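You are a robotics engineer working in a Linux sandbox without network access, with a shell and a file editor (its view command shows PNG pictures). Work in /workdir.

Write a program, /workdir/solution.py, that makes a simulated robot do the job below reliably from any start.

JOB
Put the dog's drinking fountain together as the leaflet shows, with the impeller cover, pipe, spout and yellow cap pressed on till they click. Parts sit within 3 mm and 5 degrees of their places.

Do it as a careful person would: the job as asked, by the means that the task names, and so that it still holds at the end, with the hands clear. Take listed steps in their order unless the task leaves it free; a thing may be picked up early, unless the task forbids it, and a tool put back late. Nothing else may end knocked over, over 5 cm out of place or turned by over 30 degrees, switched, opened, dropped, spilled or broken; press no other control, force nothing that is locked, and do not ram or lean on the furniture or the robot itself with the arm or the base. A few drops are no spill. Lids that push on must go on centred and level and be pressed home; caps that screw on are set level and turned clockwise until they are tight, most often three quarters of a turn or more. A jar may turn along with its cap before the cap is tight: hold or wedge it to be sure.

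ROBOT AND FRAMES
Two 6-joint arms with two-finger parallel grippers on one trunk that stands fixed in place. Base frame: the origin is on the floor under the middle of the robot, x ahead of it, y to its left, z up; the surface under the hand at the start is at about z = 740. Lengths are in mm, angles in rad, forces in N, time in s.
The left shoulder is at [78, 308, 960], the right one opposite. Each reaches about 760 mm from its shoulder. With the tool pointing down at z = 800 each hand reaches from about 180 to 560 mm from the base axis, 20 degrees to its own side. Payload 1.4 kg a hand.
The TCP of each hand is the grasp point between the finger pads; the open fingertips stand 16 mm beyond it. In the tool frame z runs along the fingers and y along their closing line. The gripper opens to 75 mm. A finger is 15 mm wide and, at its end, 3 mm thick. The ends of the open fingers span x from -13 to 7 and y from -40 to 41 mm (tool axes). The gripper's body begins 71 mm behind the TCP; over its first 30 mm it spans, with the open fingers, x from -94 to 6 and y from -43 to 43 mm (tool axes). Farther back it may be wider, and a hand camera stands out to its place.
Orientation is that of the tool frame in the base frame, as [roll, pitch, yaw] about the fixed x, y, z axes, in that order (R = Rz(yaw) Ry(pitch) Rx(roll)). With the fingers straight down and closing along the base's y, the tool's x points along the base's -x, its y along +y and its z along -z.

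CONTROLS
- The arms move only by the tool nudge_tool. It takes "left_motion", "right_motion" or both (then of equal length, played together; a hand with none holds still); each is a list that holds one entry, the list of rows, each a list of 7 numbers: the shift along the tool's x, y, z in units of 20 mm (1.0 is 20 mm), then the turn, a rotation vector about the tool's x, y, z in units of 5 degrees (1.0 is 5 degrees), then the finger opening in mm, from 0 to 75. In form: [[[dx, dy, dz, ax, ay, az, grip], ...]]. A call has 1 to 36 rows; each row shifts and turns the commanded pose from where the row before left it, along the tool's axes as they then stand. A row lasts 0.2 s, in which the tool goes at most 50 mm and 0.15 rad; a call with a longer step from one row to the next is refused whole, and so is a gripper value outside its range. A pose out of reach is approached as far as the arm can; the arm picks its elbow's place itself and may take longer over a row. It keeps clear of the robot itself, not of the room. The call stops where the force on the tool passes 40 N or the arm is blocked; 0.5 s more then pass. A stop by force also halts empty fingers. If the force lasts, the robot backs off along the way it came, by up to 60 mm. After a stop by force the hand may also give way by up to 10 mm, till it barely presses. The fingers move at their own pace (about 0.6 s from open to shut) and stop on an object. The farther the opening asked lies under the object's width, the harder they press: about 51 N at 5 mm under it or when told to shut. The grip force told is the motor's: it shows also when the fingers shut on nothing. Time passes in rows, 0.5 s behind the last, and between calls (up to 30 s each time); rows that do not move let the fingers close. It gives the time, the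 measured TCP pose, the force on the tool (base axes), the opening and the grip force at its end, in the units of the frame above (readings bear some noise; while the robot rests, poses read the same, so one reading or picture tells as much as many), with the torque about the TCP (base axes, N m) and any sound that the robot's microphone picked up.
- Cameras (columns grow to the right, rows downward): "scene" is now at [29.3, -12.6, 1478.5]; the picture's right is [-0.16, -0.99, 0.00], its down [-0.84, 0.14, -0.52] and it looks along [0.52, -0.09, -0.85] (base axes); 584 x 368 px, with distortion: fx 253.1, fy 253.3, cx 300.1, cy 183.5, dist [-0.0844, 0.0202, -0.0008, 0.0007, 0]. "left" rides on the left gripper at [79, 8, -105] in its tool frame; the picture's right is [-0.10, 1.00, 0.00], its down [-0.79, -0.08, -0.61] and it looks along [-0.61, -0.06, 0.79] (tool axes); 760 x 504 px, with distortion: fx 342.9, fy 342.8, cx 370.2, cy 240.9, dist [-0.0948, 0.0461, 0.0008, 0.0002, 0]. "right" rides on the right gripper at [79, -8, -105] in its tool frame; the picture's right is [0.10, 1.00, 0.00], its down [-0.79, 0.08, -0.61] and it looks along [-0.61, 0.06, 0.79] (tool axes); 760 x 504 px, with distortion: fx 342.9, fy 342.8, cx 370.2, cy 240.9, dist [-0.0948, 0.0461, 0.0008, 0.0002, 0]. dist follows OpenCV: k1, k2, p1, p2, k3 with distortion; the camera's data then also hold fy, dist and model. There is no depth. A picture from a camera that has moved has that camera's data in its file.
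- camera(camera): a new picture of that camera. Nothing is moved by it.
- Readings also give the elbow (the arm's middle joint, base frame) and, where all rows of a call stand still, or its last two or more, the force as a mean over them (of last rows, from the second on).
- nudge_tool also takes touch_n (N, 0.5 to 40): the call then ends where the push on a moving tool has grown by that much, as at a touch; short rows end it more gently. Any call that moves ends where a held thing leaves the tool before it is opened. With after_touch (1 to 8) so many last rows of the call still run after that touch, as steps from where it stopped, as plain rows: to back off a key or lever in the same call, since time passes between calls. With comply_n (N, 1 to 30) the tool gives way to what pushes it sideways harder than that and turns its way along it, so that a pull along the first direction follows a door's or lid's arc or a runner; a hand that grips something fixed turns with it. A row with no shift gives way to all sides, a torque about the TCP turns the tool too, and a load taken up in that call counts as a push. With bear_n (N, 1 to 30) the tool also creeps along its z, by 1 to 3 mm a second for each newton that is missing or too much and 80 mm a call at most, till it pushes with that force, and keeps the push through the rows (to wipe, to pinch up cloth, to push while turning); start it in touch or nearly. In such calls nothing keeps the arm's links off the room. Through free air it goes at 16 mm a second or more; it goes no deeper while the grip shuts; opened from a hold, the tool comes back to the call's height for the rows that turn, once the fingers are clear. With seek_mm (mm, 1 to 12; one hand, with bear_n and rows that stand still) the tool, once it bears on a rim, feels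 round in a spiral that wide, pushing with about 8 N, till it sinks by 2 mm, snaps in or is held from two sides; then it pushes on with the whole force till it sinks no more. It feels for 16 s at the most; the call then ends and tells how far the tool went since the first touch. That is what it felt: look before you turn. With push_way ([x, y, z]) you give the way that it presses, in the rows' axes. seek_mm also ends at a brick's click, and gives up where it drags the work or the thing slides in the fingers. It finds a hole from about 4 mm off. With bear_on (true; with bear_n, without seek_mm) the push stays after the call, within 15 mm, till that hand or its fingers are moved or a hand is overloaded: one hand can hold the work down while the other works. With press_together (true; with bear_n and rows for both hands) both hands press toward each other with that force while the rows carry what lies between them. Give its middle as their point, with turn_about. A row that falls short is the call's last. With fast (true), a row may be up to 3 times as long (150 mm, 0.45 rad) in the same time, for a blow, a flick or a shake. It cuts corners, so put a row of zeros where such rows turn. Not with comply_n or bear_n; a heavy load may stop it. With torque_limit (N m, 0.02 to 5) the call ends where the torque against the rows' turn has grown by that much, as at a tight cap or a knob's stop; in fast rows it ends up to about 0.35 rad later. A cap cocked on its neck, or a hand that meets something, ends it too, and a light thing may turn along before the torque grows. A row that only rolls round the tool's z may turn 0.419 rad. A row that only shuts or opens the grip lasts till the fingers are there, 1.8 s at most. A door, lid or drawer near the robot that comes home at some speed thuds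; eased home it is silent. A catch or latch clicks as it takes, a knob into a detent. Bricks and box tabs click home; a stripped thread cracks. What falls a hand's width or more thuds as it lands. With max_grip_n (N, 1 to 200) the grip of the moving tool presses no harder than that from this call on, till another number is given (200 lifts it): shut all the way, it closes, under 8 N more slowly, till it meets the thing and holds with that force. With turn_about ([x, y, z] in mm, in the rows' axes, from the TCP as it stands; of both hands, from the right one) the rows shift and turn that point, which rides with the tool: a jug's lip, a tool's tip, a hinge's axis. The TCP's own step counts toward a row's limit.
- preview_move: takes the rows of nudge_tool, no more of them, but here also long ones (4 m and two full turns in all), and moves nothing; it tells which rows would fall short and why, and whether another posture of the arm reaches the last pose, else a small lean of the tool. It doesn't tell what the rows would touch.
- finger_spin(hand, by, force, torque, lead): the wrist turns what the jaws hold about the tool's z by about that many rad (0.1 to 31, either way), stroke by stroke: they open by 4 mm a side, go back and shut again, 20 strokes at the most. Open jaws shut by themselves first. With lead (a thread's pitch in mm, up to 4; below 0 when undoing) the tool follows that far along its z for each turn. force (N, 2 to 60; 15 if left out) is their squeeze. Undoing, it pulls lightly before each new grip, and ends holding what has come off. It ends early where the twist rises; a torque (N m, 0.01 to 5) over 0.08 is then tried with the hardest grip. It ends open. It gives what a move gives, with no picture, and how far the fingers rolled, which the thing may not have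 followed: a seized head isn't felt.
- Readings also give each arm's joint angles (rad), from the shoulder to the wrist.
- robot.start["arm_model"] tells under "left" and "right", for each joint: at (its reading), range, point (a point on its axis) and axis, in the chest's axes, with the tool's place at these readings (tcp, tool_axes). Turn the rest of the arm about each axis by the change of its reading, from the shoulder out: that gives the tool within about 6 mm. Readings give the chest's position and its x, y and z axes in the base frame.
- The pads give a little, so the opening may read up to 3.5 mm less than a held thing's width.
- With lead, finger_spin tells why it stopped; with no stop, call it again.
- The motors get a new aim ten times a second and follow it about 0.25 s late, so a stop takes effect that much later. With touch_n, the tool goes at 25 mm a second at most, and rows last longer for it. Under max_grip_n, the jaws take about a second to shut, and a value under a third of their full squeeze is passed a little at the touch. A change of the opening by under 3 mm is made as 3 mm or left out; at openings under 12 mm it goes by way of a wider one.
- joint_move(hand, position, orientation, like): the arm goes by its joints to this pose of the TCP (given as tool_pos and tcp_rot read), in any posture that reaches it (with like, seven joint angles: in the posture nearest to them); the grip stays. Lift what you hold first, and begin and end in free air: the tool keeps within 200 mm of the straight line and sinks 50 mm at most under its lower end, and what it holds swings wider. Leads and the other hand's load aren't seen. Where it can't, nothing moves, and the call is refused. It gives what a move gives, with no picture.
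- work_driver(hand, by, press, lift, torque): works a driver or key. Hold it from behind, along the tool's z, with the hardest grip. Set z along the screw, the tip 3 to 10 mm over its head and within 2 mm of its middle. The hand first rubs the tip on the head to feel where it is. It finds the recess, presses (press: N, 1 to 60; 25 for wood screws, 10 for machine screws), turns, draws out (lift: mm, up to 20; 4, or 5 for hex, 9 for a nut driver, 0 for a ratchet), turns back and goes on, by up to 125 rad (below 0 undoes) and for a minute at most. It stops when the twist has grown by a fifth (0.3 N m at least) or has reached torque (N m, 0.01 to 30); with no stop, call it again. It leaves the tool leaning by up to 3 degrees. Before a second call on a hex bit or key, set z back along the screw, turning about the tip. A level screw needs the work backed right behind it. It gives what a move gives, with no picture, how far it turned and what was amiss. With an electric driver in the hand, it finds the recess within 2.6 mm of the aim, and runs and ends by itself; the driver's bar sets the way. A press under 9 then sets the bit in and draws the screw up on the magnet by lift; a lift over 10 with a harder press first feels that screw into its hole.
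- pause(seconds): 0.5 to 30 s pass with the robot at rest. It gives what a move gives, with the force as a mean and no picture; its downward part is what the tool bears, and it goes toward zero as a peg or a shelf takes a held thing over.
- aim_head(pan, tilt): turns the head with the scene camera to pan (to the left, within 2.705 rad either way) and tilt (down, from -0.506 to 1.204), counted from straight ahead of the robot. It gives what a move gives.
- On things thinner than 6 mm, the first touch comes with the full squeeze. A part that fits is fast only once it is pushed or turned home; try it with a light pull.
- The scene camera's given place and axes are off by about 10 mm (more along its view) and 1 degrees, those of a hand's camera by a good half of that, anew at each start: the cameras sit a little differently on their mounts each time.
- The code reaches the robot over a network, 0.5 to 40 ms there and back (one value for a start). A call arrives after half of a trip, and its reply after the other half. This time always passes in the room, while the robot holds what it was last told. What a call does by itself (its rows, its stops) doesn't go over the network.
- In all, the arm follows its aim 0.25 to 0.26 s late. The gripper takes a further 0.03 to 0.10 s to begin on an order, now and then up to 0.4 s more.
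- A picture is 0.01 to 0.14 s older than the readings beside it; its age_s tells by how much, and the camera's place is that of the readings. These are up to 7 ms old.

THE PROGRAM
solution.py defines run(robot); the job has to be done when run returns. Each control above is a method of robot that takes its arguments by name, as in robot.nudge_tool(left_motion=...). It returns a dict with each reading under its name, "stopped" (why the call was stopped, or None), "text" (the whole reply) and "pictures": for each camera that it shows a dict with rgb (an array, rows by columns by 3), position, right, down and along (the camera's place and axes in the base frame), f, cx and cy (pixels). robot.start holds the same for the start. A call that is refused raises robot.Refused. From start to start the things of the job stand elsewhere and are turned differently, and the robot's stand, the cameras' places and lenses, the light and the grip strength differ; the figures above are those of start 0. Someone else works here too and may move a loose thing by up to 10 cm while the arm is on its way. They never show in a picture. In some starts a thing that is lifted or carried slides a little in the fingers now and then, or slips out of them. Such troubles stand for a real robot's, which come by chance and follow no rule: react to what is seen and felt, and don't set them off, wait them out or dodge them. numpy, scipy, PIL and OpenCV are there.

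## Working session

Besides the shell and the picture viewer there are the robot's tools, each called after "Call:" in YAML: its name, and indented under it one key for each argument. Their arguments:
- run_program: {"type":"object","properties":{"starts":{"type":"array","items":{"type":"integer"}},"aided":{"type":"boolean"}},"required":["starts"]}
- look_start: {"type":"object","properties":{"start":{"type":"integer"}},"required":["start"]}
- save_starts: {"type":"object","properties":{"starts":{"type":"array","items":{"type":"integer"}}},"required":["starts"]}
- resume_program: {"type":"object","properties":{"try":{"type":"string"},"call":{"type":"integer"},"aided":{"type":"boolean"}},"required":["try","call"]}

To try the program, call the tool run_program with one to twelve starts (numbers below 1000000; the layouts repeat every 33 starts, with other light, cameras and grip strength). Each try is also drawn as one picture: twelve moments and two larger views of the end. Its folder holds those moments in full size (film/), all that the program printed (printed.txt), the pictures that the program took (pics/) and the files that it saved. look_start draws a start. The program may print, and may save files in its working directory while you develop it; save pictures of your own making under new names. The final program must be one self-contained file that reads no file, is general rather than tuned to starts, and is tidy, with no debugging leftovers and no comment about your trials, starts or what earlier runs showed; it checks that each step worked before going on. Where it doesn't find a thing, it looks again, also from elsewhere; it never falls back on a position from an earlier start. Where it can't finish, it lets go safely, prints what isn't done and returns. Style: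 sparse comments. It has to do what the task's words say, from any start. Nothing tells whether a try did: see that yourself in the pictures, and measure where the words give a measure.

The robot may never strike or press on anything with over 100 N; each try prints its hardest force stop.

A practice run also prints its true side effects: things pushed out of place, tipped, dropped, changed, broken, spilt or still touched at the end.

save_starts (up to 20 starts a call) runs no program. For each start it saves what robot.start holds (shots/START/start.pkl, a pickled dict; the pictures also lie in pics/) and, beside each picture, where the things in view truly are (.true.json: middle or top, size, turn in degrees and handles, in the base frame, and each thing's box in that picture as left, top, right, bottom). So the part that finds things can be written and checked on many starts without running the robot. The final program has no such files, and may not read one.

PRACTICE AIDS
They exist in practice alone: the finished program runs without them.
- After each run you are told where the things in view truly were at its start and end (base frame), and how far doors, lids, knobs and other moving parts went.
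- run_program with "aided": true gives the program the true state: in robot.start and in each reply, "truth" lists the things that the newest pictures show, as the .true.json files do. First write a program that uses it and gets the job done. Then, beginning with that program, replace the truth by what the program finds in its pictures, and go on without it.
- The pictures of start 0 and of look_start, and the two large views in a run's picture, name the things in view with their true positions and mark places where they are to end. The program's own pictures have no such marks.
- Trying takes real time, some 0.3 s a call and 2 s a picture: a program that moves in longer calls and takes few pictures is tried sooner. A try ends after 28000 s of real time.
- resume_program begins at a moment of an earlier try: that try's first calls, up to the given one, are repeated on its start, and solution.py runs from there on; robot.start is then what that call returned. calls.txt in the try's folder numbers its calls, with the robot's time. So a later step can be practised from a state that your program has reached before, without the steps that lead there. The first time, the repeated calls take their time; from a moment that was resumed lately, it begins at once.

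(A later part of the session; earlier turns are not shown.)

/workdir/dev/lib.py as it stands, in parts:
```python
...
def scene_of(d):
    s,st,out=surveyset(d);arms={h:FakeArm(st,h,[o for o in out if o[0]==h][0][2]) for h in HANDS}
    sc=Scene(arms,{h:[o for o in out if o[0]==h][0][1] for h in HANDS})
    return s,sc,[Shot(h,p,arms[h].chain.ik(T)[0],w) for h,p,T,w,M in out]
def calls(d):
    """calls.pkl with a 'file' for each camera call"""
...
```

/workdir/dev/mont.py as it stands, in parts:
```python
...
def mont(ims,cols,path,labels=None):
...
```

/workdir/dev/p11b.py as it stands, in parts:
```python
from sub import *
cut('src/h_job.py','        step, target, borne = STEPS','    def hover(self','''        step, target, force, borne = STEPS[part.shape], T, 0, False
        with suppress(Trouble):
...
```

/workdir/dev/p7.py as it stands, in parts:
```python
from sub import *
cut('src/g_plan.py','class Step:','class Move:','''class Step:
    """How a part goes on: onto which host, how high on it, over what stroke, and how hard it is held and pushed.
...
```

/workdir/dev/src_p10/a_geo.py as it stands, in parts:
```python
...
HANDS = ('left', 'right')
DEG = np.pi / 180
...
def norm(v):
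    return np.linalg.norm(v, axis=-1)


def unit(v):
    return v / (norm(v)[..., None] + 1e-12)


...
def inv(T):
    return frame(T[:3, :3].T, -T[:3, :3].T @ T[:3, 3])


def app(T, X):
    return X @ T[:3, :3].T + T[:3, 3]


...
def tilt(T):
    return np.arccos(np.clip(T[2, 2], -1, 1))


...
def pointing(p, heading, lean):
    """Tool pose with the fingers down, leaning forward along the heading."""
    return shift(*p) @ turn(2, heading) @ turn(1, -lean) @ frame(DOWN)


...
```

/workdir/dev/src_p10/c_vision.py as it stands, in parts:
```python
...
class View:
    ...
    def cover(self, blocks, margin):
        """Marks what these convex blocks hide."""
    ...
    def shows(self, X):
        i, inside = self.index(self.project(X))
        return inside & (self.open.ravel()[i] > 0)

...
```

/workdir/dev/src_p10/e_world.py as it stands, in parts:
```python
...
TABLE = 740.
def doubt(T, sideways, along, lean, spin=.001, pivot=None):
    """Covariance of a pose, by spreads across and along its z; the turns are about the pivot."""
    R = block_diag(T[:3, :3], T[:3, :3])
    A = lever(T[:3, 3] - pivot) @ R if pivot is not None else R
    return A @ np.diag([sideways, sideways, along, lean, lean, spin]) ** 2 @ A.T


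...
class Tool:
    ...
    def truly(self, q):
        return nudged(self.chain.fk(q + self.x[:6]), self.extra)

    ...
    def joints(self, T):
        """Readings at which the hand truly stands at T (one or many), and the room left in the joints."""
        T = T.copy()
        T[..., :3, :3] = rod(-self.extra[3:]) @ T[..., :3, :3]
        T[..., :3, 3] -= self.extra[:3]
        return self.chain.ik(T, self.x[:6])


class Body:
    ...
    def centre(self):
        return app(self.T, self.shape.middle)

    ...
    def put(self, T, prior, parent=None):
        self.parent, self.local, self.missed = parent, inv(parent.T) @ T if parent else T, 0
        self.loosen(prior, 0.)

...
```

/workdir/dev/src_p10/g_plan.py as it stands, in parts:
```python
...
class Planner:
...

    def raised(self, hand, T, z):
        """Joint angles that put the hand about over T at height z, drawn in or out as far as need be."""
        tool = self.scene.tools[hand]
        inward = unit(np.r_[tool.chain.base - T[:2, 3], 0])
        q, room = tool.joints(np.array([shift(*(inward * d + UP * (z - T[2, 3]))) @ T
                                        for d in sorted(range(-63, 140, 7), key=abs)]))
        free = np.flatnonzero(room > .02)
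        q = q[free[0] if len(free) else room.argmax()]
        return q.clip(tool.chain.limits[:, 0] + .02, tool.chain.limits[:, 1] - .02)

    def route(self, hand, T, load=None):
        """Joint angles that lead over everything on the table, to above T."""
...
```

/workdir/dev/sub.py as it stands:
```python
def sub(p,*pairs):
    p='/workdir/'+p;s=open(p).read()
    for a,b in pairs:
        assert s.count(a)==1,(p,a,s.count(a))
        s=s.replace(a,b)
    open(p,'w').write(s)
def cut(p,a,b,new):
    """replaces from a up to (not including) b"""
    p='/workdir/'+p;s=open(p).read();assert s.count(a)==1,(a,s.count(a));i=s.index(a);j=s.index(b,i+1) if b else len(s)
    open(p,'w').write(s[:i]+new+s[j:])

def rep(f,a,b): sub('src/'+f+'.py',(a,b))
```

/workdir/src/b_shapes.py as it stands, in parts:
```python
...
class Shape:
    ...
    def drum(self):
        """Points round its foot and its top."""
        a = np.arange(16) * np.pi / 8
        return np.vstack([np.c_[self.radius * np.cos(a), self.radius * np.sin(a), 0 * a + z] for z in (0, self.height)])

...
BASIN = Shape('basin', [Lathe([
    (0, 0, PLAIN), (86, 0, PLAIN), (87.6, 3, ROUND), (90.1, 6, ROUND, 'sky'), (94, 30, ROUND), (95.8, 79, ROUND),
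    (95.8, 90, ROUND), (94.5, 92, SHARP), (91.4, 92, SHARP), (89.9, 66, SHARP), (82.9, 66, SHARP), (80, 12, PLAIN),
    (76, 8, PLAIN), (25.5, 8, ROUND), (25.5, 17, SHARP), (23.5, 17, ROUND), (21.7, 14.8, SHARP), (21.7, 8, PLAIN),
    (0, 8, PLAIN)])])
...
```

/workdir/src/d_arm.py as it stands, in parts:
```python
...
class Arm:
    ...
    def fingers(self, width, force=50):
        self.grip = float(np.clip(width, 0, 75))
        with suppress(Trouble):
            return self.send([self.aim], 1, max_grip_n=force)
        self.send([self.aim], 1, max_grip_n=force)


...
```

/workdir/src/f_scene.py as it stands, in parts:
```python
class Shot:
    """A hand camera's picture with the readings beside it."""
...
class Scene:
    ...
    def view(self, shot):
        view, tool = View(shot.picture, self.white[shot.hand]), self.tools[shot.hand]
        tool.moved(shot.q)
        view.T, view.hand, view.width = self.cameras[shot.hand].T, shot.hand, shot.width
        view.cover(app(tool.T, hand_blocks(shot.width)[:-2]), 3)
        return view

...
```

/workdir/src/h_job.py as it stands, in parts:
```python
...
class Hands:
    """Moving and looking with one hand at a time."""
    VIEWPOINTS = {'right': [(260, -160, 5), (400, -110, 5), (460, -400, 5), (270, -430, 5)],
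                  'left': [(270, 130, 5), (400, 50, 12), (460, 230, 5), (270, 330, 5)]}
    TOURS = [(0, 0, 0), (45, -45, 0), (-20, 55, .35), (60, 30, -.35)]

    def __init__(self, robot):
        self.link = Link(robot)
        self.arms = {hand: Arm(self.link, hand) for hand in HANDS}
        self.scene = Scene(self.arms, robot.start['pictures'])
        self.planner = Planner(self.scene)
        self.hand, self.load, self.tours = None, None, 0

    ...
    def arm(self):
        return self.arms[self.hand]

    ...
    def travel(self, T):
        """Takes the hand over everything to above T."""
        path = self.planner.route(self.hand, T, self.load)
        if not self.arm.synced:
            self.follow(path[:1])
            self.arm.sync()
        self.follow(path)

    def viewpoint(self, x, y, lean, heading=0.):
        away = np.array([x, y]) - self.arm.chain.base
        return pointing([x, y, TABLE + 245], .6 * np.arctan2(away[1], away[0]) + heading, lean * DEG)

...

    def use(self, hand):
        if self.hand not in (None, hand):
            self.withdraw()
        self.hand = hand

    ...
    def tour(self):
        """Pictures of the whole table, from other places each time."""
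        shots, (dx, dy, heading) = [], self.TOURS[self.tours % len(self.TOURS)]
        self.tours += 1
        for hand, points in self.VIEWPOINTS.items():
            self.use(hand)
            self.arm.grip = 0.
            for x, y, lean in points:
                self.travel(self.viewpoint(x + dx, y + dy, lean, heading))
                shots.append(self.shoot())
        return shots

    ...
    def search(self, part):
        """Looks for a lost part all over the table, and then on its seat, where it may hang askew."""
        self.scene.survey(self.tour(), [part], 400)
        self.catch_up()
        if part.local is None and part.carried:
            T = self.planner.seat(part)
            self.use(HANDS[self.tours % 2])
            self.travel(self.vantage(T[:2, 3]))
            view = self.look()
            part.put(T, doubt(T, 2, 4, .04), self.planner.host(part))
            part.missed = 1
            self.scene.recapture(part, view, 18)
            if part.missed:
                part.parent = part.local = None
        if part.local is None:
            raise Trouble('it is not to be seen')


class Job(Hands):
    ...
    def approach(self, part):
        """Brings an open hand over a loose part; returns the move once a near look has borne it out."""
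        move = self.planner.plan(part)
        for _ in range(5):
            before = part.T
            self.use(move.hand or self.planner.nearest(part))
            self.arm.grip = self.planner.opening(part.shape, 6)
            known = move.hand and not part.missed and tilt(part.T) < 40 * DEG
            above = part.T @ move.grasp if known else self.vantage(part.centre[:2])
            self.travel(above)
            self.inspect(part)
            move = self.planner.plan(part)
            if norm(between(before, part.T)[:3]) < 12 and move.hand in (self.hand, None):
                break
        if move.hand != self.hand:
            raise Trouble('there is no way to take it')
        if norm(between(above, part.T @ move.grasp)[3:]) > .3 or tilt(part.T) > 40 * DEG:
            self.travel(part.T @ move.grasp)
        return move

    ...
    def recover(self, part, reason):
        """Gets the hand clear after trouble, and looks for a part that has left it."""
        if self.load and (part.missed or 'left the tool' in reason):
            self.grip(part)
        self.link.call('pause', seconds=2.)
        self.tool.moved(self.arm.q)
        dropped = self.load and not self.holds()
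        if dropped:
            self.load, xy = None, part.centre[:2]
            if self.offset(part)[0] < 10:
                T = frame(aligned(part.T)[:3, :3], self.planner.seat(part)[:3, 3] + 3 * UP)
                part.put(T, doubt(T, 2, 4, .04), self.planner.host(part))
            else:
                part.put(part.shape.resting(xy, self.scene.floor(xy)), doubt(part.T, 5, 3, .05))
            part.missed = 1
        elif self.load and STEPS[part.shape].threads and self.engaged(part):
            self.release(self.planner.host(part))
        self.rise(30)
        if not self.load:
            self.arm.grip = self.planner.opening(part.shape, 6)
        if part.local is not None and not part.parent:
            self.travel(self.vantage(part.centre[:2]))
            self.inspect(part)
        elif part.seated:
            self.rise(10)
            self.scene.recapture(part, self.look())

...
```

View /workdir/out/a.png

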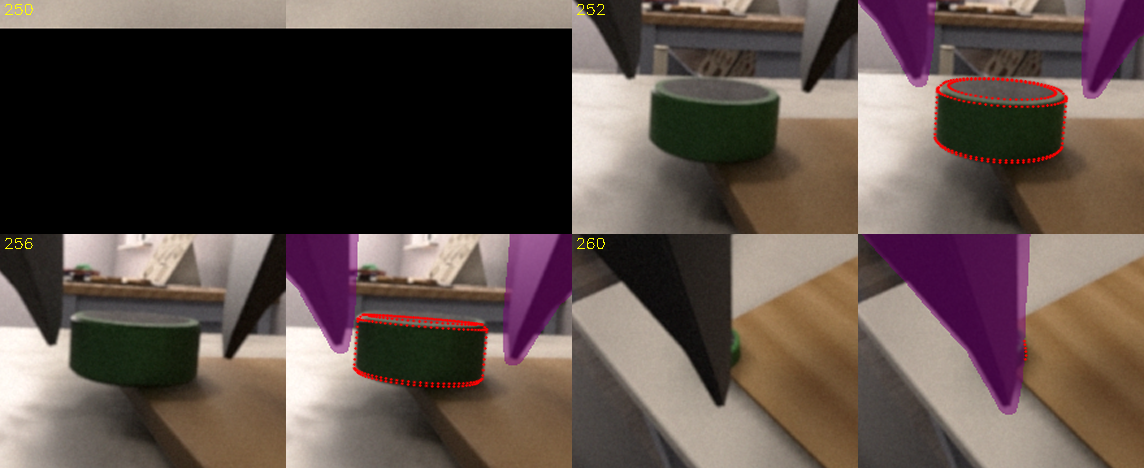

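```bash
cd /workdir && cat > dev/p13.py <<'E'
from sub import *
rep('g_plan','''    def raised(self, hand, T, z):''','''    def viewpoint(self, hand, xy, height, lean, heading=0.):
        away = xy - self.scene.tools[hand].chain.base
        return pointing([*xy, TABLE + height], .6 * np.arctan2(away[1], away[0]) + heading, lean * DEG)

    def vantage(self, hand, X):
        """A pose from which the hand's camera has a near view of a point, clear of the fingers."""
        tool, mount = self.scene.tools[hand], self.scene.cameras[hand].local

        def flaw(T):
            T = tool.truly(self.route(hand, T)[-1])
            x, y, z = app(inv(T @ mount), X)
            return np.hypot(x, y + .25 * z) / max(z, 1) + z / 600 + 20 * max(.02 - tool.joints(T)[1], 0)
        return min((self.viewpoint(hand, X[:2] + back * unit(tool.chain.base - X[:2]), 150, lean, heading)
                    for back, lean in ((50, 5), (130, 20), (-20, -15), (-70, -30)) for heading in (0, .6, -.6)), key=flaw)

    def raised(self, hand, T, z):''')
cut('src/h_job.py','    def viewpoint(self','    def use(self','''    def visit(self, X):
        self.travel(self.planner.vantage(self.hand, X))

    def withdraw(self):
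        self.travel(self.planner.viewpoint(self.hand, np.array([250, np.sign(self.arm.chain.base[1]) * 420]), 245, 5))

''')
rep('h_job','self.travel(self.viewpoint(x + dx, y + dy, lean, heading))','self.travel(self.planner.viewpoint(hand, np.array([x + dx, y + dy]), 245, lean + dlean, heading))')
rep('h_job','shots, (dx, dy, heading) =','shots, (dx, dy, dlean, heading) =')
rep('h_job','TOURS = [(0, 0, 0), (45, -45, 0), (-20, 55, .35), (60, 30, -.35)]','TOURS = [(0, 0, 0, 0), (45, -45, -20, 0), (-20, 55, 0, .35), (60, 30, -10, -.35)]')
rep('h_job','self.travel(self.vantage(T[:2, 3]))','self.visit(T[:3, 3])')
rep('h_job','self.travel(self.vantage(part.centre[:2]))','self.visit(part.centre)')
rep('h_job','else self.vantage(part.centre[:2])','else self.planner.vantage(self.hand, part.centre)')
E
cd dev && python3 p13.py && cd .. && bash dev/build.sh && awk 'length>120' src/*.py; cat > dev/t75.py <<'E'
from lib import *
s,sc,shots=scene_of('runs/031_start226');L=calls('031_start226');st=L[250][2]['_state']
for name,T,size,how,missed in st['bodies']:
    if name=='basin':sc.basin.put(T,doubt(T,1,1,.01))
    if name=='pipe':sc.parts[4].put(T,doubt(T,1,1,.01))
pl=Planner(sc)
for h in HANDS:
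    tool=sc.tools[h];sg=1 if h=='left' else -1;print(h)
    for x in (210,260,330,450,600):
        o=[]
        for y in (0,150,300,450,560):
            X=np.array([x,sg*y,760.]);t0=time.time();T=pl.vantage(h,X);dt=time.time()-t0;Tt=tool.truly(pl.route(h,T)[-1]);c=app(inv(Tt@sc.cameras[h].local),X)
            o.append('%5.2f %5.2f %3.0f r%5.2f l%3.0f'%(c[0]/c[2],c[1]/c[2],c[2],tool.joints(Tt)[1],180-tilt(Tt)/DEG))
        print(x,' | '.join(o),'%.2fs'%dt)
# coverage
ims=[]
for dx,dy,dl,hd in Hands.TOURS+[(45,-45,0,0)]:
    cnt=np.zeros(sc.GRID.shape[:2]);X=np.dstack([sc.GRID,np.full(cnt.shape,755.)])
    for h,pts in Hands.VIEWPOINTS.items():
        for x,y,lean in pts:
            q=pl.route(h,pl.viewpoint(h,np.array([x+dx,y+dy]),245,lean+dl,hd))[-1];sc.white[h]=None
            v=sc.view(Shot(h,[s for s in shots if s.hand==h][0].picture,q,0.));v.cover(app(sc.basin.T,BASIN.drum())[None],1)
            cnt+=v.shows(X)*(norm(X-v.T[:3,3])<520)
            if sc.tools[h].joints(sc.tools[h].truly(q))[1]<.02:print('tight',h,x+dx,y+dy,lean+dl,sc.tools[h].joints(sc.tools[h].truly(q))[1])
    im=cv2.applyColorMap(np.uint8(np.minimum(cnt,4)*63),cv2.COLORMAP_VIRIDIS)[::-1,::-1,::-1].copy()
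    for x in (250,650):im[139-int((x-200)/4)]=255
    ims.append(im)
mont(ims,3,'/workdir/out/a.png',list('12345'))
E
OMP_NUM_THREADS=1 python3 dev/t75.py
```

```text
2069 solution.py
                    for back, lean in ((50, 5), (130, 20), (-20, -15), (-70, -30)) for heading in (0, .6, -.6)), key=flaw)
left
210 -0.01 -0.23 265 r 0.04 l 15 |  0.02 -0.29 259 r 0.27 l 15 | -0.01 -0.29 259 r 0.30 l 15 |  0.02 -0.29 259 r 0.26 l 15 |  0.01 -0.29 259 r 0.10 l 15 0.02s
260  0.04 -0.24 270 r 0.36 l  5 |  0.01 -0.29 259 r 0.21 l 15 | -0.00 -0.24 271 r 0.03 l  5 |  0.02 -0.29 259 r 0.22 l 15 |  0.01 -0.29 259 r 0.02 l 15 0.02s
330 -0.03 -0.23 225 r 0.02 l 12 |  0.01 -0.29 259 r 0.08 l 15 | -0.00 -0.24 271 r 0.29 l  5 | -0.02 -0.28 260 r 0.08 l 15 | -0.06 -0.25 263 r 0.02 l 15 0.02s
450 -0.05 -0.24 271 r 0.20 l  5 | -0.06 -0.28 219 r 0.02 l 12 | -0.00 -0.24 271 r 0.49 l  5 |  0.03 -0.29 218 r 0.02 l 12 |  0.04 -0.24 270 r 0.30 l  5 0.02s
600 -0.07 -0.18 316 r 0.28 l 20 | -0.04 -0.18 317 r 0.48 l 20 |  0.01 -0.15 290 r 0.06 l  5 |  0.05 -0.19 316 r 0.48 l 20 |  0.08 -0.19 314 r 0.35 l 20 0.03s
right
210 -0.03 -0.22 275 r 0.04 l 15 | -0.01 -0.27 270 r 0.26 l 15 |  0.01 -0.26 271 r 0.32 l 15 | -0.01 -0.27 270 r 0.27 l 15 | -0.00 -0.27 270 r 0.13 l 15 0.02s
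260  0.03 -0.23 280 r 0.40 l  5 | -0.01 -0.27 270 r 0.22 l 15 |  0.01 -0.26 271 r 0.30 l 15 | -0.01 -0.27 270 r 0.21 l 15 | -0.01 -0.27 270 r 0.04 l 15 0.02s
330 -0.02 -0.22 235 r 0.02 l 12 | -0.00 -0.27 270 r 0.10 l 15 |  0.01 -0.26 271 r 0.22 l 15 |  0.02 -0.25 272 r 0.18 l 15 |  0.02 -0.24 273 r 0.02 l 15 0.02s
450  0.01 -0.23 281 r 0.20 l  5 |  0.02 -0.27 229 r 0.02 l 12 | -0.04 -0.16 244 r 0.02 l 14 | -0.08 -0.27 227 r 0.02 l 12 |  0.03 -0.23 280 r 0.30 l  5 0.02s
600  0.04 -0.17 326 r 0.28 l 20 |  0.00 -0.17 327 r 0.48 l 20 |  0.10 -0.19 290 r 0.03 l  5 | -0.08 -0.18 325 r 0.48 l 20 | -0.11 -0.18 324 r 0.35 l 20 0.03s
```

View /workdir/out/a.png

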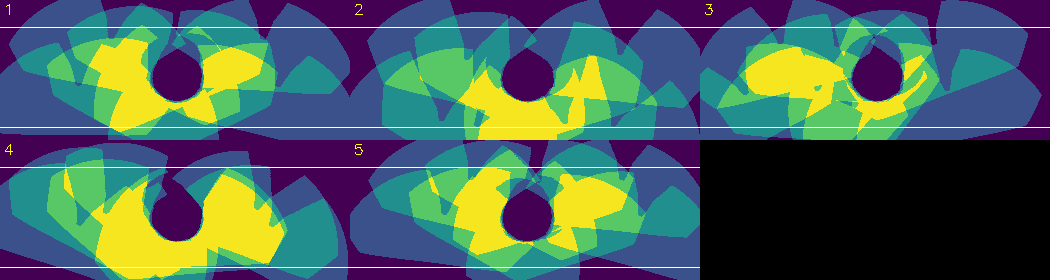

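```bash
cd /workdir && cat > dev/p13b.py <<'E'
from sub import *
cut('src/g_plan.py','            return np.hypot(x, y + .25 * z)','    def raised(self','''            return np.hypot(x, y + .25 * z) / max(z, 1) + z / 600 + 3 * max(.15 - tool.joints(T)[1], 0)
        stands = [(X[:2] + back * unit(tool.chain.base - X[:2]), lean)
                  for back, lean in ((50, 5), (130, 20), (15, -5), (-20, -15), (-70, -30))]
        return min((self.viewpoint(hand, xy, 150, lean, heading) for xy, lean in stands for heading in (0, .6, -.6)),
                   key=flaw)

''')
E
cd dev && python3 p13b.py && cd .. && bash dev/build.sh && awk 'length>120' src/*.py; OMP_NUM_THREADS=1 python3 dev/t75.py | head -6
```

```text
2071 solution.py
left
210  0.00 -0.26 262 r 0.26 l  5 |  0.01 -0.26 262 r 0.26 l  5 |  0.03 -0.27 260 r 0.18 l  5 |  0.01 -0.26 261 r 0.31 l  5 | -0.01 -0.26 262 r 0.26 l  5 0.02s
260  0.01 -0.26 262 r 0.26 l  5 |  0.01 -0.26 261 r 0.41 l  5 | -0.00 -0.26 262 r 0.28 l  5 |  0.01 -0.26 262 r 0.41 l  5 | -0.02 -0.26 262 r 0.32 l  5 0.02s
330 -0.02 -0.26 262 r 0.14 l  5 | -0.02 -0.26 262 r 0.35 l  5 | -0.00 -0.26 262 r 0.39 l  5 |  0.01 -0.26 262 r 0.35 l  5 |  0.01 -0.26 261 r 0.23 l  5 0.02s
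450 -0.05 -0.24 271 r 0.20 l  5 | -0.04 -0.27 261 r 0.15 l  5 | -0.00 -0.26 262 r 0.18 l  5 |  0.03 -0.27 259 r 0.15 l  5 |  0.04 -0.24 270 r 0.30 l  5 0.03s
600 -0.07 -0.18 316 r 0.28 l 20 | -0.04 -0.18 317 r 0.48 l 20 |  0.01 -0.18 317 r 0.53 l 20 |  0.05 -0.19 316 r 0.48 l 20 |  0.08 -0.19 314 r 0.35 l 20 0.04s
```

Call:
run_program:
  starts: [233,234,235,236,237,238,239,240,241,242,243,244]
  aided: true

```text
start 233: the program ran to its end; ended at 416 s after 387 calls; force stops 0; side effects: none; picture: runs/033_start233/film.png
truly, at the start (base frame, mm): fountain basin middle [405.0, -82.0, 786.0], turned 24.0 degrees; pump motor middle [329.0, 115.0, 763.0], turned 140.0 degrees; pump impeller middle [460.0, 105.0, 763.0], turned 9.0 degrees; foam ring middle [337.0, -289.0, 759.0], turned 82.0 degrees; filter plate middle [539.0, 301.0, 761.0], turned -25.0 degrees; carbon filter middle [356.0, 301.0, 758.0], turned -5.0 degrees; carbon filter middle [373.0, 190.0, 758.0], turned -123.0 degrees; drinking dish middle [509.0, -502.0, 762.0], turned 31.0 degrees; impeller cover middle [549.0, 139.0, 764.0], turned 66.0 degrees; riser pipe middle [539.0, 90.0, 788.0], turned -90.0 degrees; dome spout middle [493.0, -303.0, 763.0], turned 114.0 degrees; spout cap middle [347.0, -405.0, 757.0], turned -114.0 degrees; drying board middle [439.0, 200.0, 744.0], turned -90.0 degrees; drying board middle [469.0, -408.0, 744.0], turned -92.0 degrees
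truly, at the end (base frame, mm): fountain basin middle [406.0, -83.0, 786.0], turned 23.0 degrees; filter plate middle [405.0, -83.0, 818.0], turned -86.0 degrees; carbon filter middle [410.0, -134.0, 819.0], turned -91.0 degrees; carbon filter middle [402.0, -31.0, 819.0], turned 162.0 degrees; drinking dish middle [406.0, -83.0, 839.0], turned 81.0 degrees; riser pipe middle [405.0, -83.0, 830.0], turned -135.0 degrees; dome spout middle [405.0, -83.0, 870.0], turned 156.0 degrees; spout cap middle [405.0, -83.0, 884.0], turned -55.0 degrees; drying board middle [469.0, -408.0, 744.0], turned -92.0 degrees; drying board middle [439.0, 200.0, 744.0], turned -90.0 degrees

start 234: the program ran to its end; ended at 413 s after 380 calls; force stops 0; side effects: none; picture: runs/033_start234/film.png
truly, at the start (base frame, mm): fountain basin middle [479.0, -80.0, 786.0], turned 102.0 degrees; pump motor middle [376.0, 112.0, 760.0], turned 144.0 degrees; pump impeller middle [489.0, 115.0, 763.0], turned -84.0 degrees; foam ring middle [366.0, -430.0, 761.0], turned -83.0 degrees; filter plate middle [570.0, 312.0, 761.0], turned 32.0 degrees; carbon filter middle [364.0, 339.0, 758.0], turned 142.0 degrees; carbon filter middle [390.0, 245.0, 758.0], turned -48.0 degrees; drinking dish middle [572.0, -474.0, 761.0], turned 46.0 degrees; impeller cover middle [532.0, 134.0, 764.0], turned -166.0 degrees; riser pipe middle [613.0, 129.0, 788.0], turned -84.0 degrees; dome spout middle [540.0, -276.0, 763.0], turned -26.0 degrees; spout cap middle [461.0, -303.0, 757.0], turned -122.0 degrees; drying board middle [501.0, 227.0, 744.0], turned -84.0 degrees; drying board middle [475.0, -402.0, 744.0], turned -86.0 degrees
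truly, at the end (base frame, mm): fountain basin middle [479.0, -80.0, 786.0], turned 102.0 degrees; filter plate middle [478.0, -80.0, 818.0], turned -10.0 degrees; carbon filter middle [530.0, -89.0, 819.0], turned 103.0 degrees; carbon filter middle [429.0, -70.0, 819.0], turned -72.0 degrees; drinking dish middle [479.0, -80.0, 839.0], turned 91.0 degrees; riser pipe middle [479.0, -80.0, 830.0], turned -97.0 degrees; dome spout middle [479.0, -80.0, 870.0], turned 14.0 degrees; spout cap middle [479.0, -80.0, 884.0], turned -96.0 degrees; drying board middle [475.0, -402.0, 744.0], turned -86.0 degrees; drying board middle [501.0, 227.0, 744.0], turned -84.0 degrees

start 235: the program ran to its end; ended at 415 s after 388 calls; force stops 0; side effects: none; picture: runs/033_start235/film.png
truly, at the start (base frame, mm): fountain basin middle [486.0, 33.0, 786.0], turned -176.0 degrees; pump motor middle [323.0, 217.0, 763.0], turned 109.0 degrees; pump impeller middle [404.0, 224.0, 763.0], turned 63.0 degrees; foam ring middle [339.0, -200.0, 761.0], turned 141.0 degrees; filter plate middle [528.0, 409.0, 761.0], turned -151.0 degrees; carbon filter middle [344.0, 440.0, 758.0], turned 79.0 degrees; carbon filter middle [312.0, 346.0, 755.0], turned -177.0 degrees; drinking dish middle [393.0, -405.0, 762.0], turned 172.0 degrees; impeller cover middle [499.0, 230.0, 764.0], turned -141.0 degrees; riser pipe middle [544.0, 202.0, 788.0], turned -92.0 degrees; dome spout middle [533.0, -229.0, 763.0], turned -96.0 degrees; spout cap middle [511.0, -136.0, 748.0], turned -77.0 degrees; drying board middle [447.0, 315.0, 744.0], turned -92.0 degrees; drying board middle [428.0, -323.0, 744.0], turned -96.0 degrees
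truly, at the end (base frame, mm): fountain basin middle [484.0, 33.0, 786.0], turned -176.0 degrees; drinking dish middle [484.0, 34.0, 839.0], turned -127.0 degrees; dome spout middle [484.0, 33.0, 870.0], turned -75.0 degrees; spout cap middle [484.0, 33.0, 884.0], turned -67.0 degrees; drying board middle [428.0, -323.0, 744.0], turned -96.0 degrees; drying board middle [447.0, 315.0, 744.0], turned -92.0 degrees

start 236: the program ran to its end; ended at 426 s after 386 calls; force stops 0; side effects: none; picture: runs/033_start236/film.png
truly, at the start (base frame, mm): fountain basin middle [502.0, -106.0, 786.0], turned -88.0 degrees; pump motor middle [338.0, 64.0, 760.0], turned 27.0 degrees; pump impeller middle [401.0, 123.0, 763.0], turned -98.0 degrees; foam ring middle [342.0, -250.0, 759.0], turned 74.0 degrees; filter plate middle [515.0, 294.0, 761.0], turned -151.0 degrees; carbon filter middle [343.0, 334.0, 758.0], turned 74.0 degrees; carbon filter middle [321.0, 151.0, 756.0], turned -139.0 degrees; drinking dish middle [524.0, -487.0, 760.0], turned -159.0 degrees; impeller cover middle [499.0, 101.0, 764.0], turned 73.0 degrees; riser pipe middle [551.0, 91.0, 788.0], turned -92.0 degrees; spout cap middle [313.0, -415.0, 757.0], turned -40.0 degrees; drying board middle [425.0, -394.0, 744.0], turned -92.0 degrees; drying board middle [456.0, 206.0, 744.0], turned -92.0 degrees
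truly, at the end (base frame, mm): fountain basin middle [502.0, -106.0, 786.0], turned -88.0 degrees; carbon filter middle [553.0, -110.0, 819.0], turned -11.0 degrees; drinking dish middle [502.0, -105.0, 839.0], turned -113.0 degrees; dome spout middle [501.0, -106.0, 870.0], turned 16.0 degrees; spout cap middle [501.0, -106.0, 884.0], turned 128.0 degrees; drying board middle [425.0, -394.0, 744.0], turned -92.0 degrees; drying board middle [456.0, 206.0, 744.0], turned -92.0 degrees

start 237: the program ran to its end; ended at 399 s after 417 calls; force stops 2, the hardest at 52 N; side effects: none; picture: runs/033_start237/film.png
truly, at the start (base frame, mm): fountain basin middle [487.0, -74.0, 786.0], turned 173.0 degrees; pump motor middle [370.0, 84.0, 760.0], turned -151.0 degrees; pump impeller middle [501.0, 80.0, 763.0], turned 117.0 degrees; foam ring middle [417.0, -234.0, 760.0], turned 177.0 degrees; filter plate middle [543.0, 238.0, 761.0], turned -93.0 degrees; carbon filter middle [418.0, 319.0, 758.0], turned 173.0 degrees; carbon filter middle [403.0, 237.0, 758.0], turned 9.0 degrees; drinking dish middle [593.0, -455.0, 760.0], turned -72.0 degrees; impeller cover middle [554.0, 78.0, 764.0], turned 10.0 degrees; riser pipe middle [604.0, 84.0, 788.0], turned -93.0 degrees; dome spout middle [403.0, -372.0, 763.0], turned 34.0 degrees; spout cap middle [532.0, -308.0, 757.0], turned 126.0 degrees; drying board middle [511.0, 200.0, 744.0], turned -93.0 degrees; drying board middle [504.0, -367.0, 744.0], turned -85.0 degrees
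truly, at the end (base frame, mm): fountain basin middle [487.0, -75.0, 786.0], turned 174.0 degrees; filter plate middle [486.0, -75.0, 818.0], turned -128.0 degrees; carbon filter middle [519.0, -34.0, 819.0], turned 137.0 degrees; carbon filter middle [454.0, -115.0, 819.0], turned -8.0 degrees; drinking dish middle [486.0, -75.0, 839.0], turned -28.0 degrees; riser pipe middle [487.0, -75.0, 830.0], turned -125.0 degrees; dome spout middle [487.0, -75.0, 870.0], turned 73.0 degrees; spout cap middle [487.0, -75.0, 884.0], turned 154.0 degrees; drying board middle [504.0, -367.0, 744.0], turned -85.0 degrees; drying board middle [511.0, 200.0, 744.0], turned -93.0 degrees

start 238: the program ran to its end; ended at 567 s after 459 calls; force stops 0; side effects: none; picture: runs/033_start238/film.png
truly, at the start (base frame, mm): fountain basin middle [440.0, -66.0, 786.0], turned -91.0 degrees; pump motor middle [319.0, 142.0, 763.0], turned 0.0 degrees; pump impeller middle [353.0, 90.0, 763.0], turned 76.0 degrees; foam ring middle [370.0, -229.0, 760.0], turned -151.0 degrees; filter plate middle [503.0, 255.0, 761.0], turned -170.0 degrees; carbon filter middle [299.0, 328.0, 757.0], turned -143.0 degrees; carbon filter middle [336.0, 244.0, 758.0], turned -96.0 degrees; drinking dish middle [506.0, -422.0, 761.0], turned 94.0 degrees; impeller cover middle [410.0, 76.0, 764.0], turned -91.0 degrees; riser pipe middle [475.0, 74.0, 788.0], turned -91.0 degrees; dome spout middle [521.0, -261.0, 761.0], turned -119.0 degrees; spout cap middle [280.0, -333.0, 757.0], turned 83.0 degrees; drying board middle [378.0, 186.0, 744.0], turned -91.0 degrees; drying board middle [389.0, -370.0, 744.0], turned -90.0 degrees; leaflet middle [679.0, -85.0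, 873.0], turned -90.0 degrees
truly, at the end (base frame, mm): fountain basin middle [440.0, -66.0, 786.0], turned -91.0 degrees; filter plate middle [439.0, -66.0, 818.0], turned 162.0 degrees; carbon filter middle [391.0, -49.0, 819.0], turned 105.0 degrees; carbon filter middle [488.0, -82.0, 819.0], turned -78.0 degrees; drinking dish middle [439.0, -65.0, 839.0], turned 146.0 degrees; riser pipe middle [439.0, -65.0, 830.0], turned -113.0 degrees; dome spout middle [439.0, -65.0, 870.0], turned -92.0 degrees; spout cap middle [439.0, -65.0, 884.0], turned -114.0 degrees; drying board middle [389.0, -370.0, 744.0], turned -90.0 degrees; drying board middle [378.0, 186.0, 744.0], turned -91.0 degrees

start 239: the program ran to its end; ended at 583 s after 506 calls; force stops 0; side effects: none; picture: runs/033_start239/film.png
truly, at the start (base frame, mm): fountain basin middle [438.0, -145.0, 786.0], turned -89.0 degrees; pump motor middle [309.0, 125.0, 760.0], turned -38.0 degrees; pump impeller middle [372.0, 98.0, 763.0], turned -65.0 degrees; foam ring middle [315.0, -399.0, 761.0], turned -129.0 degrees; filter plate middle [541.0, 286.0, 761.0], turned 156.0 degrees; carbon filter middle [481.0, 148.0, 758.0], turned 127.0 degrees; carbon filter middle [369.0, 236.0, 758.0], turned -102.0 degrees; drinking dish middle [512.0, -493.0, 762.0], turned -82.0 degrees; impeller cover middle [404.0, 141.0, 764.0], turned 5.0 degrees; riser pipe middle [542.0, 86.0, 788.0], turned -102.0 degrees; dome spout middle [533.0, -321.0, 763.0], turned -90.0 degrees; spout cap middle [275.0, -300.0, 748.0], turned -105.0 degrees; drying board middle [467.0, 215.0, 744.0], turned -102.0 degrees; drying board middle [439.0, -427.0, 744.0], turned -90.0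 degrees; leaflet middle [729.0, -135.0, 873.0], turned -90.0 degrees
truly, at the end (base frame, mm): fountain basin middle [434.0, -139.0, 786.0], turned -89.0 degrees; filter plate middle [434.0, -139.0, 818.0], turned 101.0 degrees; carbon filter middle [424.0, -88.0, 819.0], turned -144.0 degrees; drinking dish middle [434.0, -139.0, 839.0], turned -38.0 degrees; riser pipe middle [434.0, -140.0, 830.0], turned -122.0 degrees; dome spout middle [434.0, -140.0, 870.0], turned 0.0 degrees; spout cap middle [434.0, -140.0, 886.0], turned 1.0 degrees; drying board middle [439.0, -427.0, 744.0], turned -90.0 degrees; drying board middle [467.0, 215.0, 744.0], turned -102.0 degrees

start 240: the program ran to its end; ended at 487 s after 455 calls; force stops 0; side effects: none; picture: runs/033_start240/film.png
truly, at the start (base frame, mm): fountain basin middle [404.0, -129.0, 786.0], turned 169.0 degrees; pump motor middle [321.0, 32.0, 759.0], turned 23.0 degrees; pump impeller middle [324.0, 371.0, 750.0], turned -49.0 degrees; foam ring middle [364.0, -479.0, 761.0], turned -128.0 degrees; filter plate middle [472.0, 292.0, 761.0], turned -2.0 degrees; carbon filter middle [330.0, 217.0, 758.0], turned -12.0 degrees; carbon filter middle [344.0, 155.0, 758.0], turned -83.0 degrees; drinking dish middle [551.0, -552.0, 760.0], turned 133.0 degrees; impeller cover middle [491.0, 62.0, 764.0], turned -83.0 degrees; riser pipe middle [555.0, 70.0, 788.0], turned -83.0 degrees; dome spout middle [406.0, -353.0, 763.0], turned -129.0 degrees; spout cap middle [487.0, -378.0, 757.0], turned 60.0 degrees; drying board middle [450.0, -465.0, 744.0], turned -93.0 degrees; drying board middle [443.0, 167.0, 744.0], turned -83.0 degrees; leaflet middle [718.0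, -180.0, 873.0], turned -96.0 degrees
truly, at the end (base frame, mm): fountain basin middle [402.0, -126.0, 786.0], turned 170.0 degrees; filter plate middle [401.0, -126.0, 818.0], turned -55.0 degrees; carbon filter middle [373.0, -84.0, 819.0], turned -55.0 degrees; carbon filter middle [431.0, -169.0, 819.0], turned -160.0 degrees; drinking dish middle [401.0, -126.0, 839.0], turned -172.0 degrees; riser pipe middle [401.0, -126.0, 830.0], turned -113.0 degrees; dome spout middle [401.0, -126.0, 870.0], turned -97.0 degrees; spout cap middle [401.0, -126.0, 884.0], turned 95.0 degrees; drying board middle [450.0, -465.0, 744.0], turned -93.0 degrees; drying board middle [443.0, 167.0, 744.0], turned -83.0 degrees

start 241: the program ran to its end; ended at 447 s after 476 calls; force stops 0; side effects: none; picture: runs/033_start241/film.png
truly, at the start (base frame, mm): fountain basin middle [498.0, -131.0, 786.0], turned -102.0 degrees; pump motor middle [346.0, 52.0, 763.0], turned 131.0 degrees; pump impeller middle [411.0, 62.0, 763.0], turned -86.0 degrees; foam ring middle [360.0, -357.0, 760.0], turned 105.0 degrees; filter plate middle [525.0, 221.0, 761.0], turned -86.0 degrees; carbon filter middle [366.0, 267.0, 758.0], turned -172.0 degrees; carbon filter middle [379.0, 168.0, 758.0], turned 170.0 degrees; drinking dish middle [455.0, -561.0, 762.0], turned 160.0 degrees; impeller cover middle [471.0, 65.0, 764.0], turned -86.0 degrees; riser pipe middle [536.0, 69.0, 788.0], turned -86.0 degrees; dome spout middle [444.0, -380.0, 763.0], turned -97.0 degrees; spout cap middle [507.0, -383.0, 757.0], turned -169.0 degrees; drying board middle [429.0, 173.0, 744.0], turned -86.0 degrees; drying board middle [481.0, -477.0, 744.0],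 turned -87.0 degrees
truly, at the end (base frame, mm): fountain basin middle [498.0, -131.0, 786.0], turned -102.0 degrees; filter plate middle [498.0, -131.0, 818.0], turned -119.0 degrees; carbon filter middle [524.0, -86.0, 819.0], turned 145.0 degrees; drinking dish middle [499.0, -132.0, 839.0], turned -153.0 degrees; riser pipe middle [498.0, -132.0, 830.0], turned -93.0 degrees; dome spout middle [498.0, -132.0, 870.0], turned -76.0 degrees; spout cap middle [498.0, -132.0, 884.0], turned -137.0 degrees; drying board middle [481.0, -477.0, 744.0], turned -87.0 degrees; drying board middle [429.0, 173.0, 744.0], turned -86.0 degrees

start 242: the program ran to its end; ended at 424 s after 405 calls; force stops 0; side effects: none; picture: runs/033_start242/film.png
truly, at the start (base frame, mm): fountain basin middle [464.0, -136.0, 786.0], turned -90.0 degrees; pump motor middle [292.0, 65.0, 763.0], turned -118.0 degrees; pump impeller middle [312.0, 168.0, 763.0], turned -158.0 degrees; foam ring middle [259.0, -384.0, 759.0], turned -33.0 degrees; filter plate middle [441.0, 255.0, 761.0], turned 102.0 degrees; carbon filter middle [360.0, 101.0, 758.0], turned 83.0 degrees; carbon filter middle [285.0, 265.0, 758.0], turned -75.0 degrees; drinking dish middle [419.0, -459.0, 762.0], turned -90.0 degrees; impeller cover middle [450.0, 59.0, 764.0], turned 1.0 degrees; riser pipe middle [490.0, 60.0, 788.0], turned -84.0 degrees; dome spout middle [514.0, -308.0, 763.0], turned 158.0 degrees; spout cap middle [360.0, -306.0, 757.0], turned -180.0 degrees; drying board middle [379.0, 158.0, 744.0], turned -84.0 degrees; drying board middle [393.0, -423.0, 744.0], turned -90.0 degrees; leaflet middle [685.0, -163.0, 873.0], turned -91.0 degrees
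truly, at the end (base frame, mm): fountain basin middle [464.0, -136.0, 786.0], turned -90.0 degrees; filter plate middle [465.0, -136.0, 818.0], turned 69.0 degrees; drinking dish middle [464.0, -137.0, 839.0], turned -79.0 degrees; riser pipe middle [465.0, -137.0, 830.0], turned -91.0 degrees; dome spout middle [465.0, -137.0, 870.0], turned 163.0 degrees; spout cap middle [465.0, -137.0, 884.0], turned 151.0 degrees; drying board middle [393.0, -423.0, 744.0], turned -90.0 degrees; drying board middle [379.0, 158.0, 744.0], turned -84.0 degrees

start 243: the program ran to its end; ended at 363 s after 354 calls; force stops 0; side effects: none; picture: runs/033_start243/film.png
truly, at the start (base frame, mm): fountain basin middle [468.0, -39.0, 786.0], turned -87.0 degrees; pump motor middle [375.0, 147.0, 763.0], turned -90.0 degrees; pump impeller middle [329.0, 200.0, 763.0], turned -178.0 degrees; foam ring middle [402.0, -208.0, 761.0], turned -90.0 degrees; filter plate middle [512.0, 291.0, 761.0], turned 10.0 degrees; carbon filter middle [317.0, 375.0, 758.0], turned 161.0 degrees; carbon filter middle [309.0, 306.0, 758.0], turned 103.0 degrees; drinking dish middle [491.0, -407.0, 762.0], turned 170.0 degrees; impeller cover middle [484.0, 114.0, 760.0], turned -172.0 degrees; riser pipe middle [537.0, 156.0, 788.0], turned -88.0 degrees; dome spout middle [539.0, -220.0, 763.0], turned -85.0 degrees; spout cap middle [484.0, -231.0, 757.0], turned -166.0 degrees; drying board middle [454.0, -334.0, 744.0], turned -85.0 degrees; drying board middle [434.0, 263.0, 744.0], turned -88.0 degrees
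truly, at the end (base frame, mm): fountain basin middle [468.0, -40.0, 786.0], turned -86.0 degrees; filter plate middle [468.0, -40.0, 818.0], turned -27.0 degrees; carbon filter middle [515.0, -64.0, 819.0], turned 65.0 degrees; carbon filter middle [422.0, -17.0, 819.0], turned 69.0 degrees; drinking dish middle [469.0, -40.0, 839.0], turned -156.0 degrees; riser pipe middle [469.0, -40.0, 830.0], turned -110.0 degrees; dome spout middle [469.0, -40.0, 870.0], turned -66.0 degrees; spout cap middle [469.0, -40.0, 884.0], turned -138.0 degrees; drying board middle [454.0, -334.0, 744.0], turned -85.0 degrees; drying board middle [434.0, 263.0, 744.0], turned -88.0 degrees

start 244: the program ran to its end; ended at 371 s after 352 calls; force stops 0; side effects: none; picture: runs/033_start244/film.png
truly, at the start (base frame, mm): fountain basin middle [491.0, -123.0, 786.0], turned -77.0 degrees; pump motor middle [383.0, 41.0, 763.0], turned 162.0 degrees; pump impeller middle [368.0, 101.0, 763.0], turned 124.0 degrees; foam ring middle [386.0, -322.0, 761.0], turned -104.0 degrees; filter plate middle [570.0, 235.0, 761.0], turned 169.0 degrees; carbon filter middle [364.0, 293.0, 756.0], turned 92.0 degrees; carbon filter middle [362.0, 169.0, 758.0], turned -29.0 degrees; drinking dish middle [435.0, -552.0, 762.0], turned 86.0 degrees; impeller cover middle [493.0, 35.0, 764.0], turned -92.0 degrees; riser pipe middle [558.0, 33.0, 788.0], turned -92.0 degrees; dome spout middle [567.0, -360.0, 763.0], turned -104.0 degrees; spout cap middle [448.0, -312.0, 757.0], turned 167.0 degrees; drying board middle [450.0, -440.0, 744.0], turned -104.0 degrees; drying board middle [462.0, 147.0, 744.0], turned -92.0 degrees
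truly, at the end (base frame, mm): fountain basin middle [491.0, -123.0, 786.0], turned -77.0 degrees; filter plate middle [491.0, -123.0, 818.0], turned 136.0 degrees; carbon filter middle [454.0, -87.0, 819.0], turned -38.0 degrees; carbon filter middle [529.0, -159.0, 819.0], turned -95.0 degrees; drinking dish middle [491.0, -123.0, 839.0], turned 139.0 degrees; riser pipe middle [491.0, -123.0, 830.0], turned -108.0 degrees; dome spout middle [491.0, -123.0, 870.0], turned -72.0 degrees; spout cap middle [491.0, -123.0, 884.0], turned -163.0 degrees; drying board middle [450.0, -440.0, 744.0], turned -104.0 degrees; drying board middle [462.0, 147.0, 744.0], turned -92.0 degrees
```

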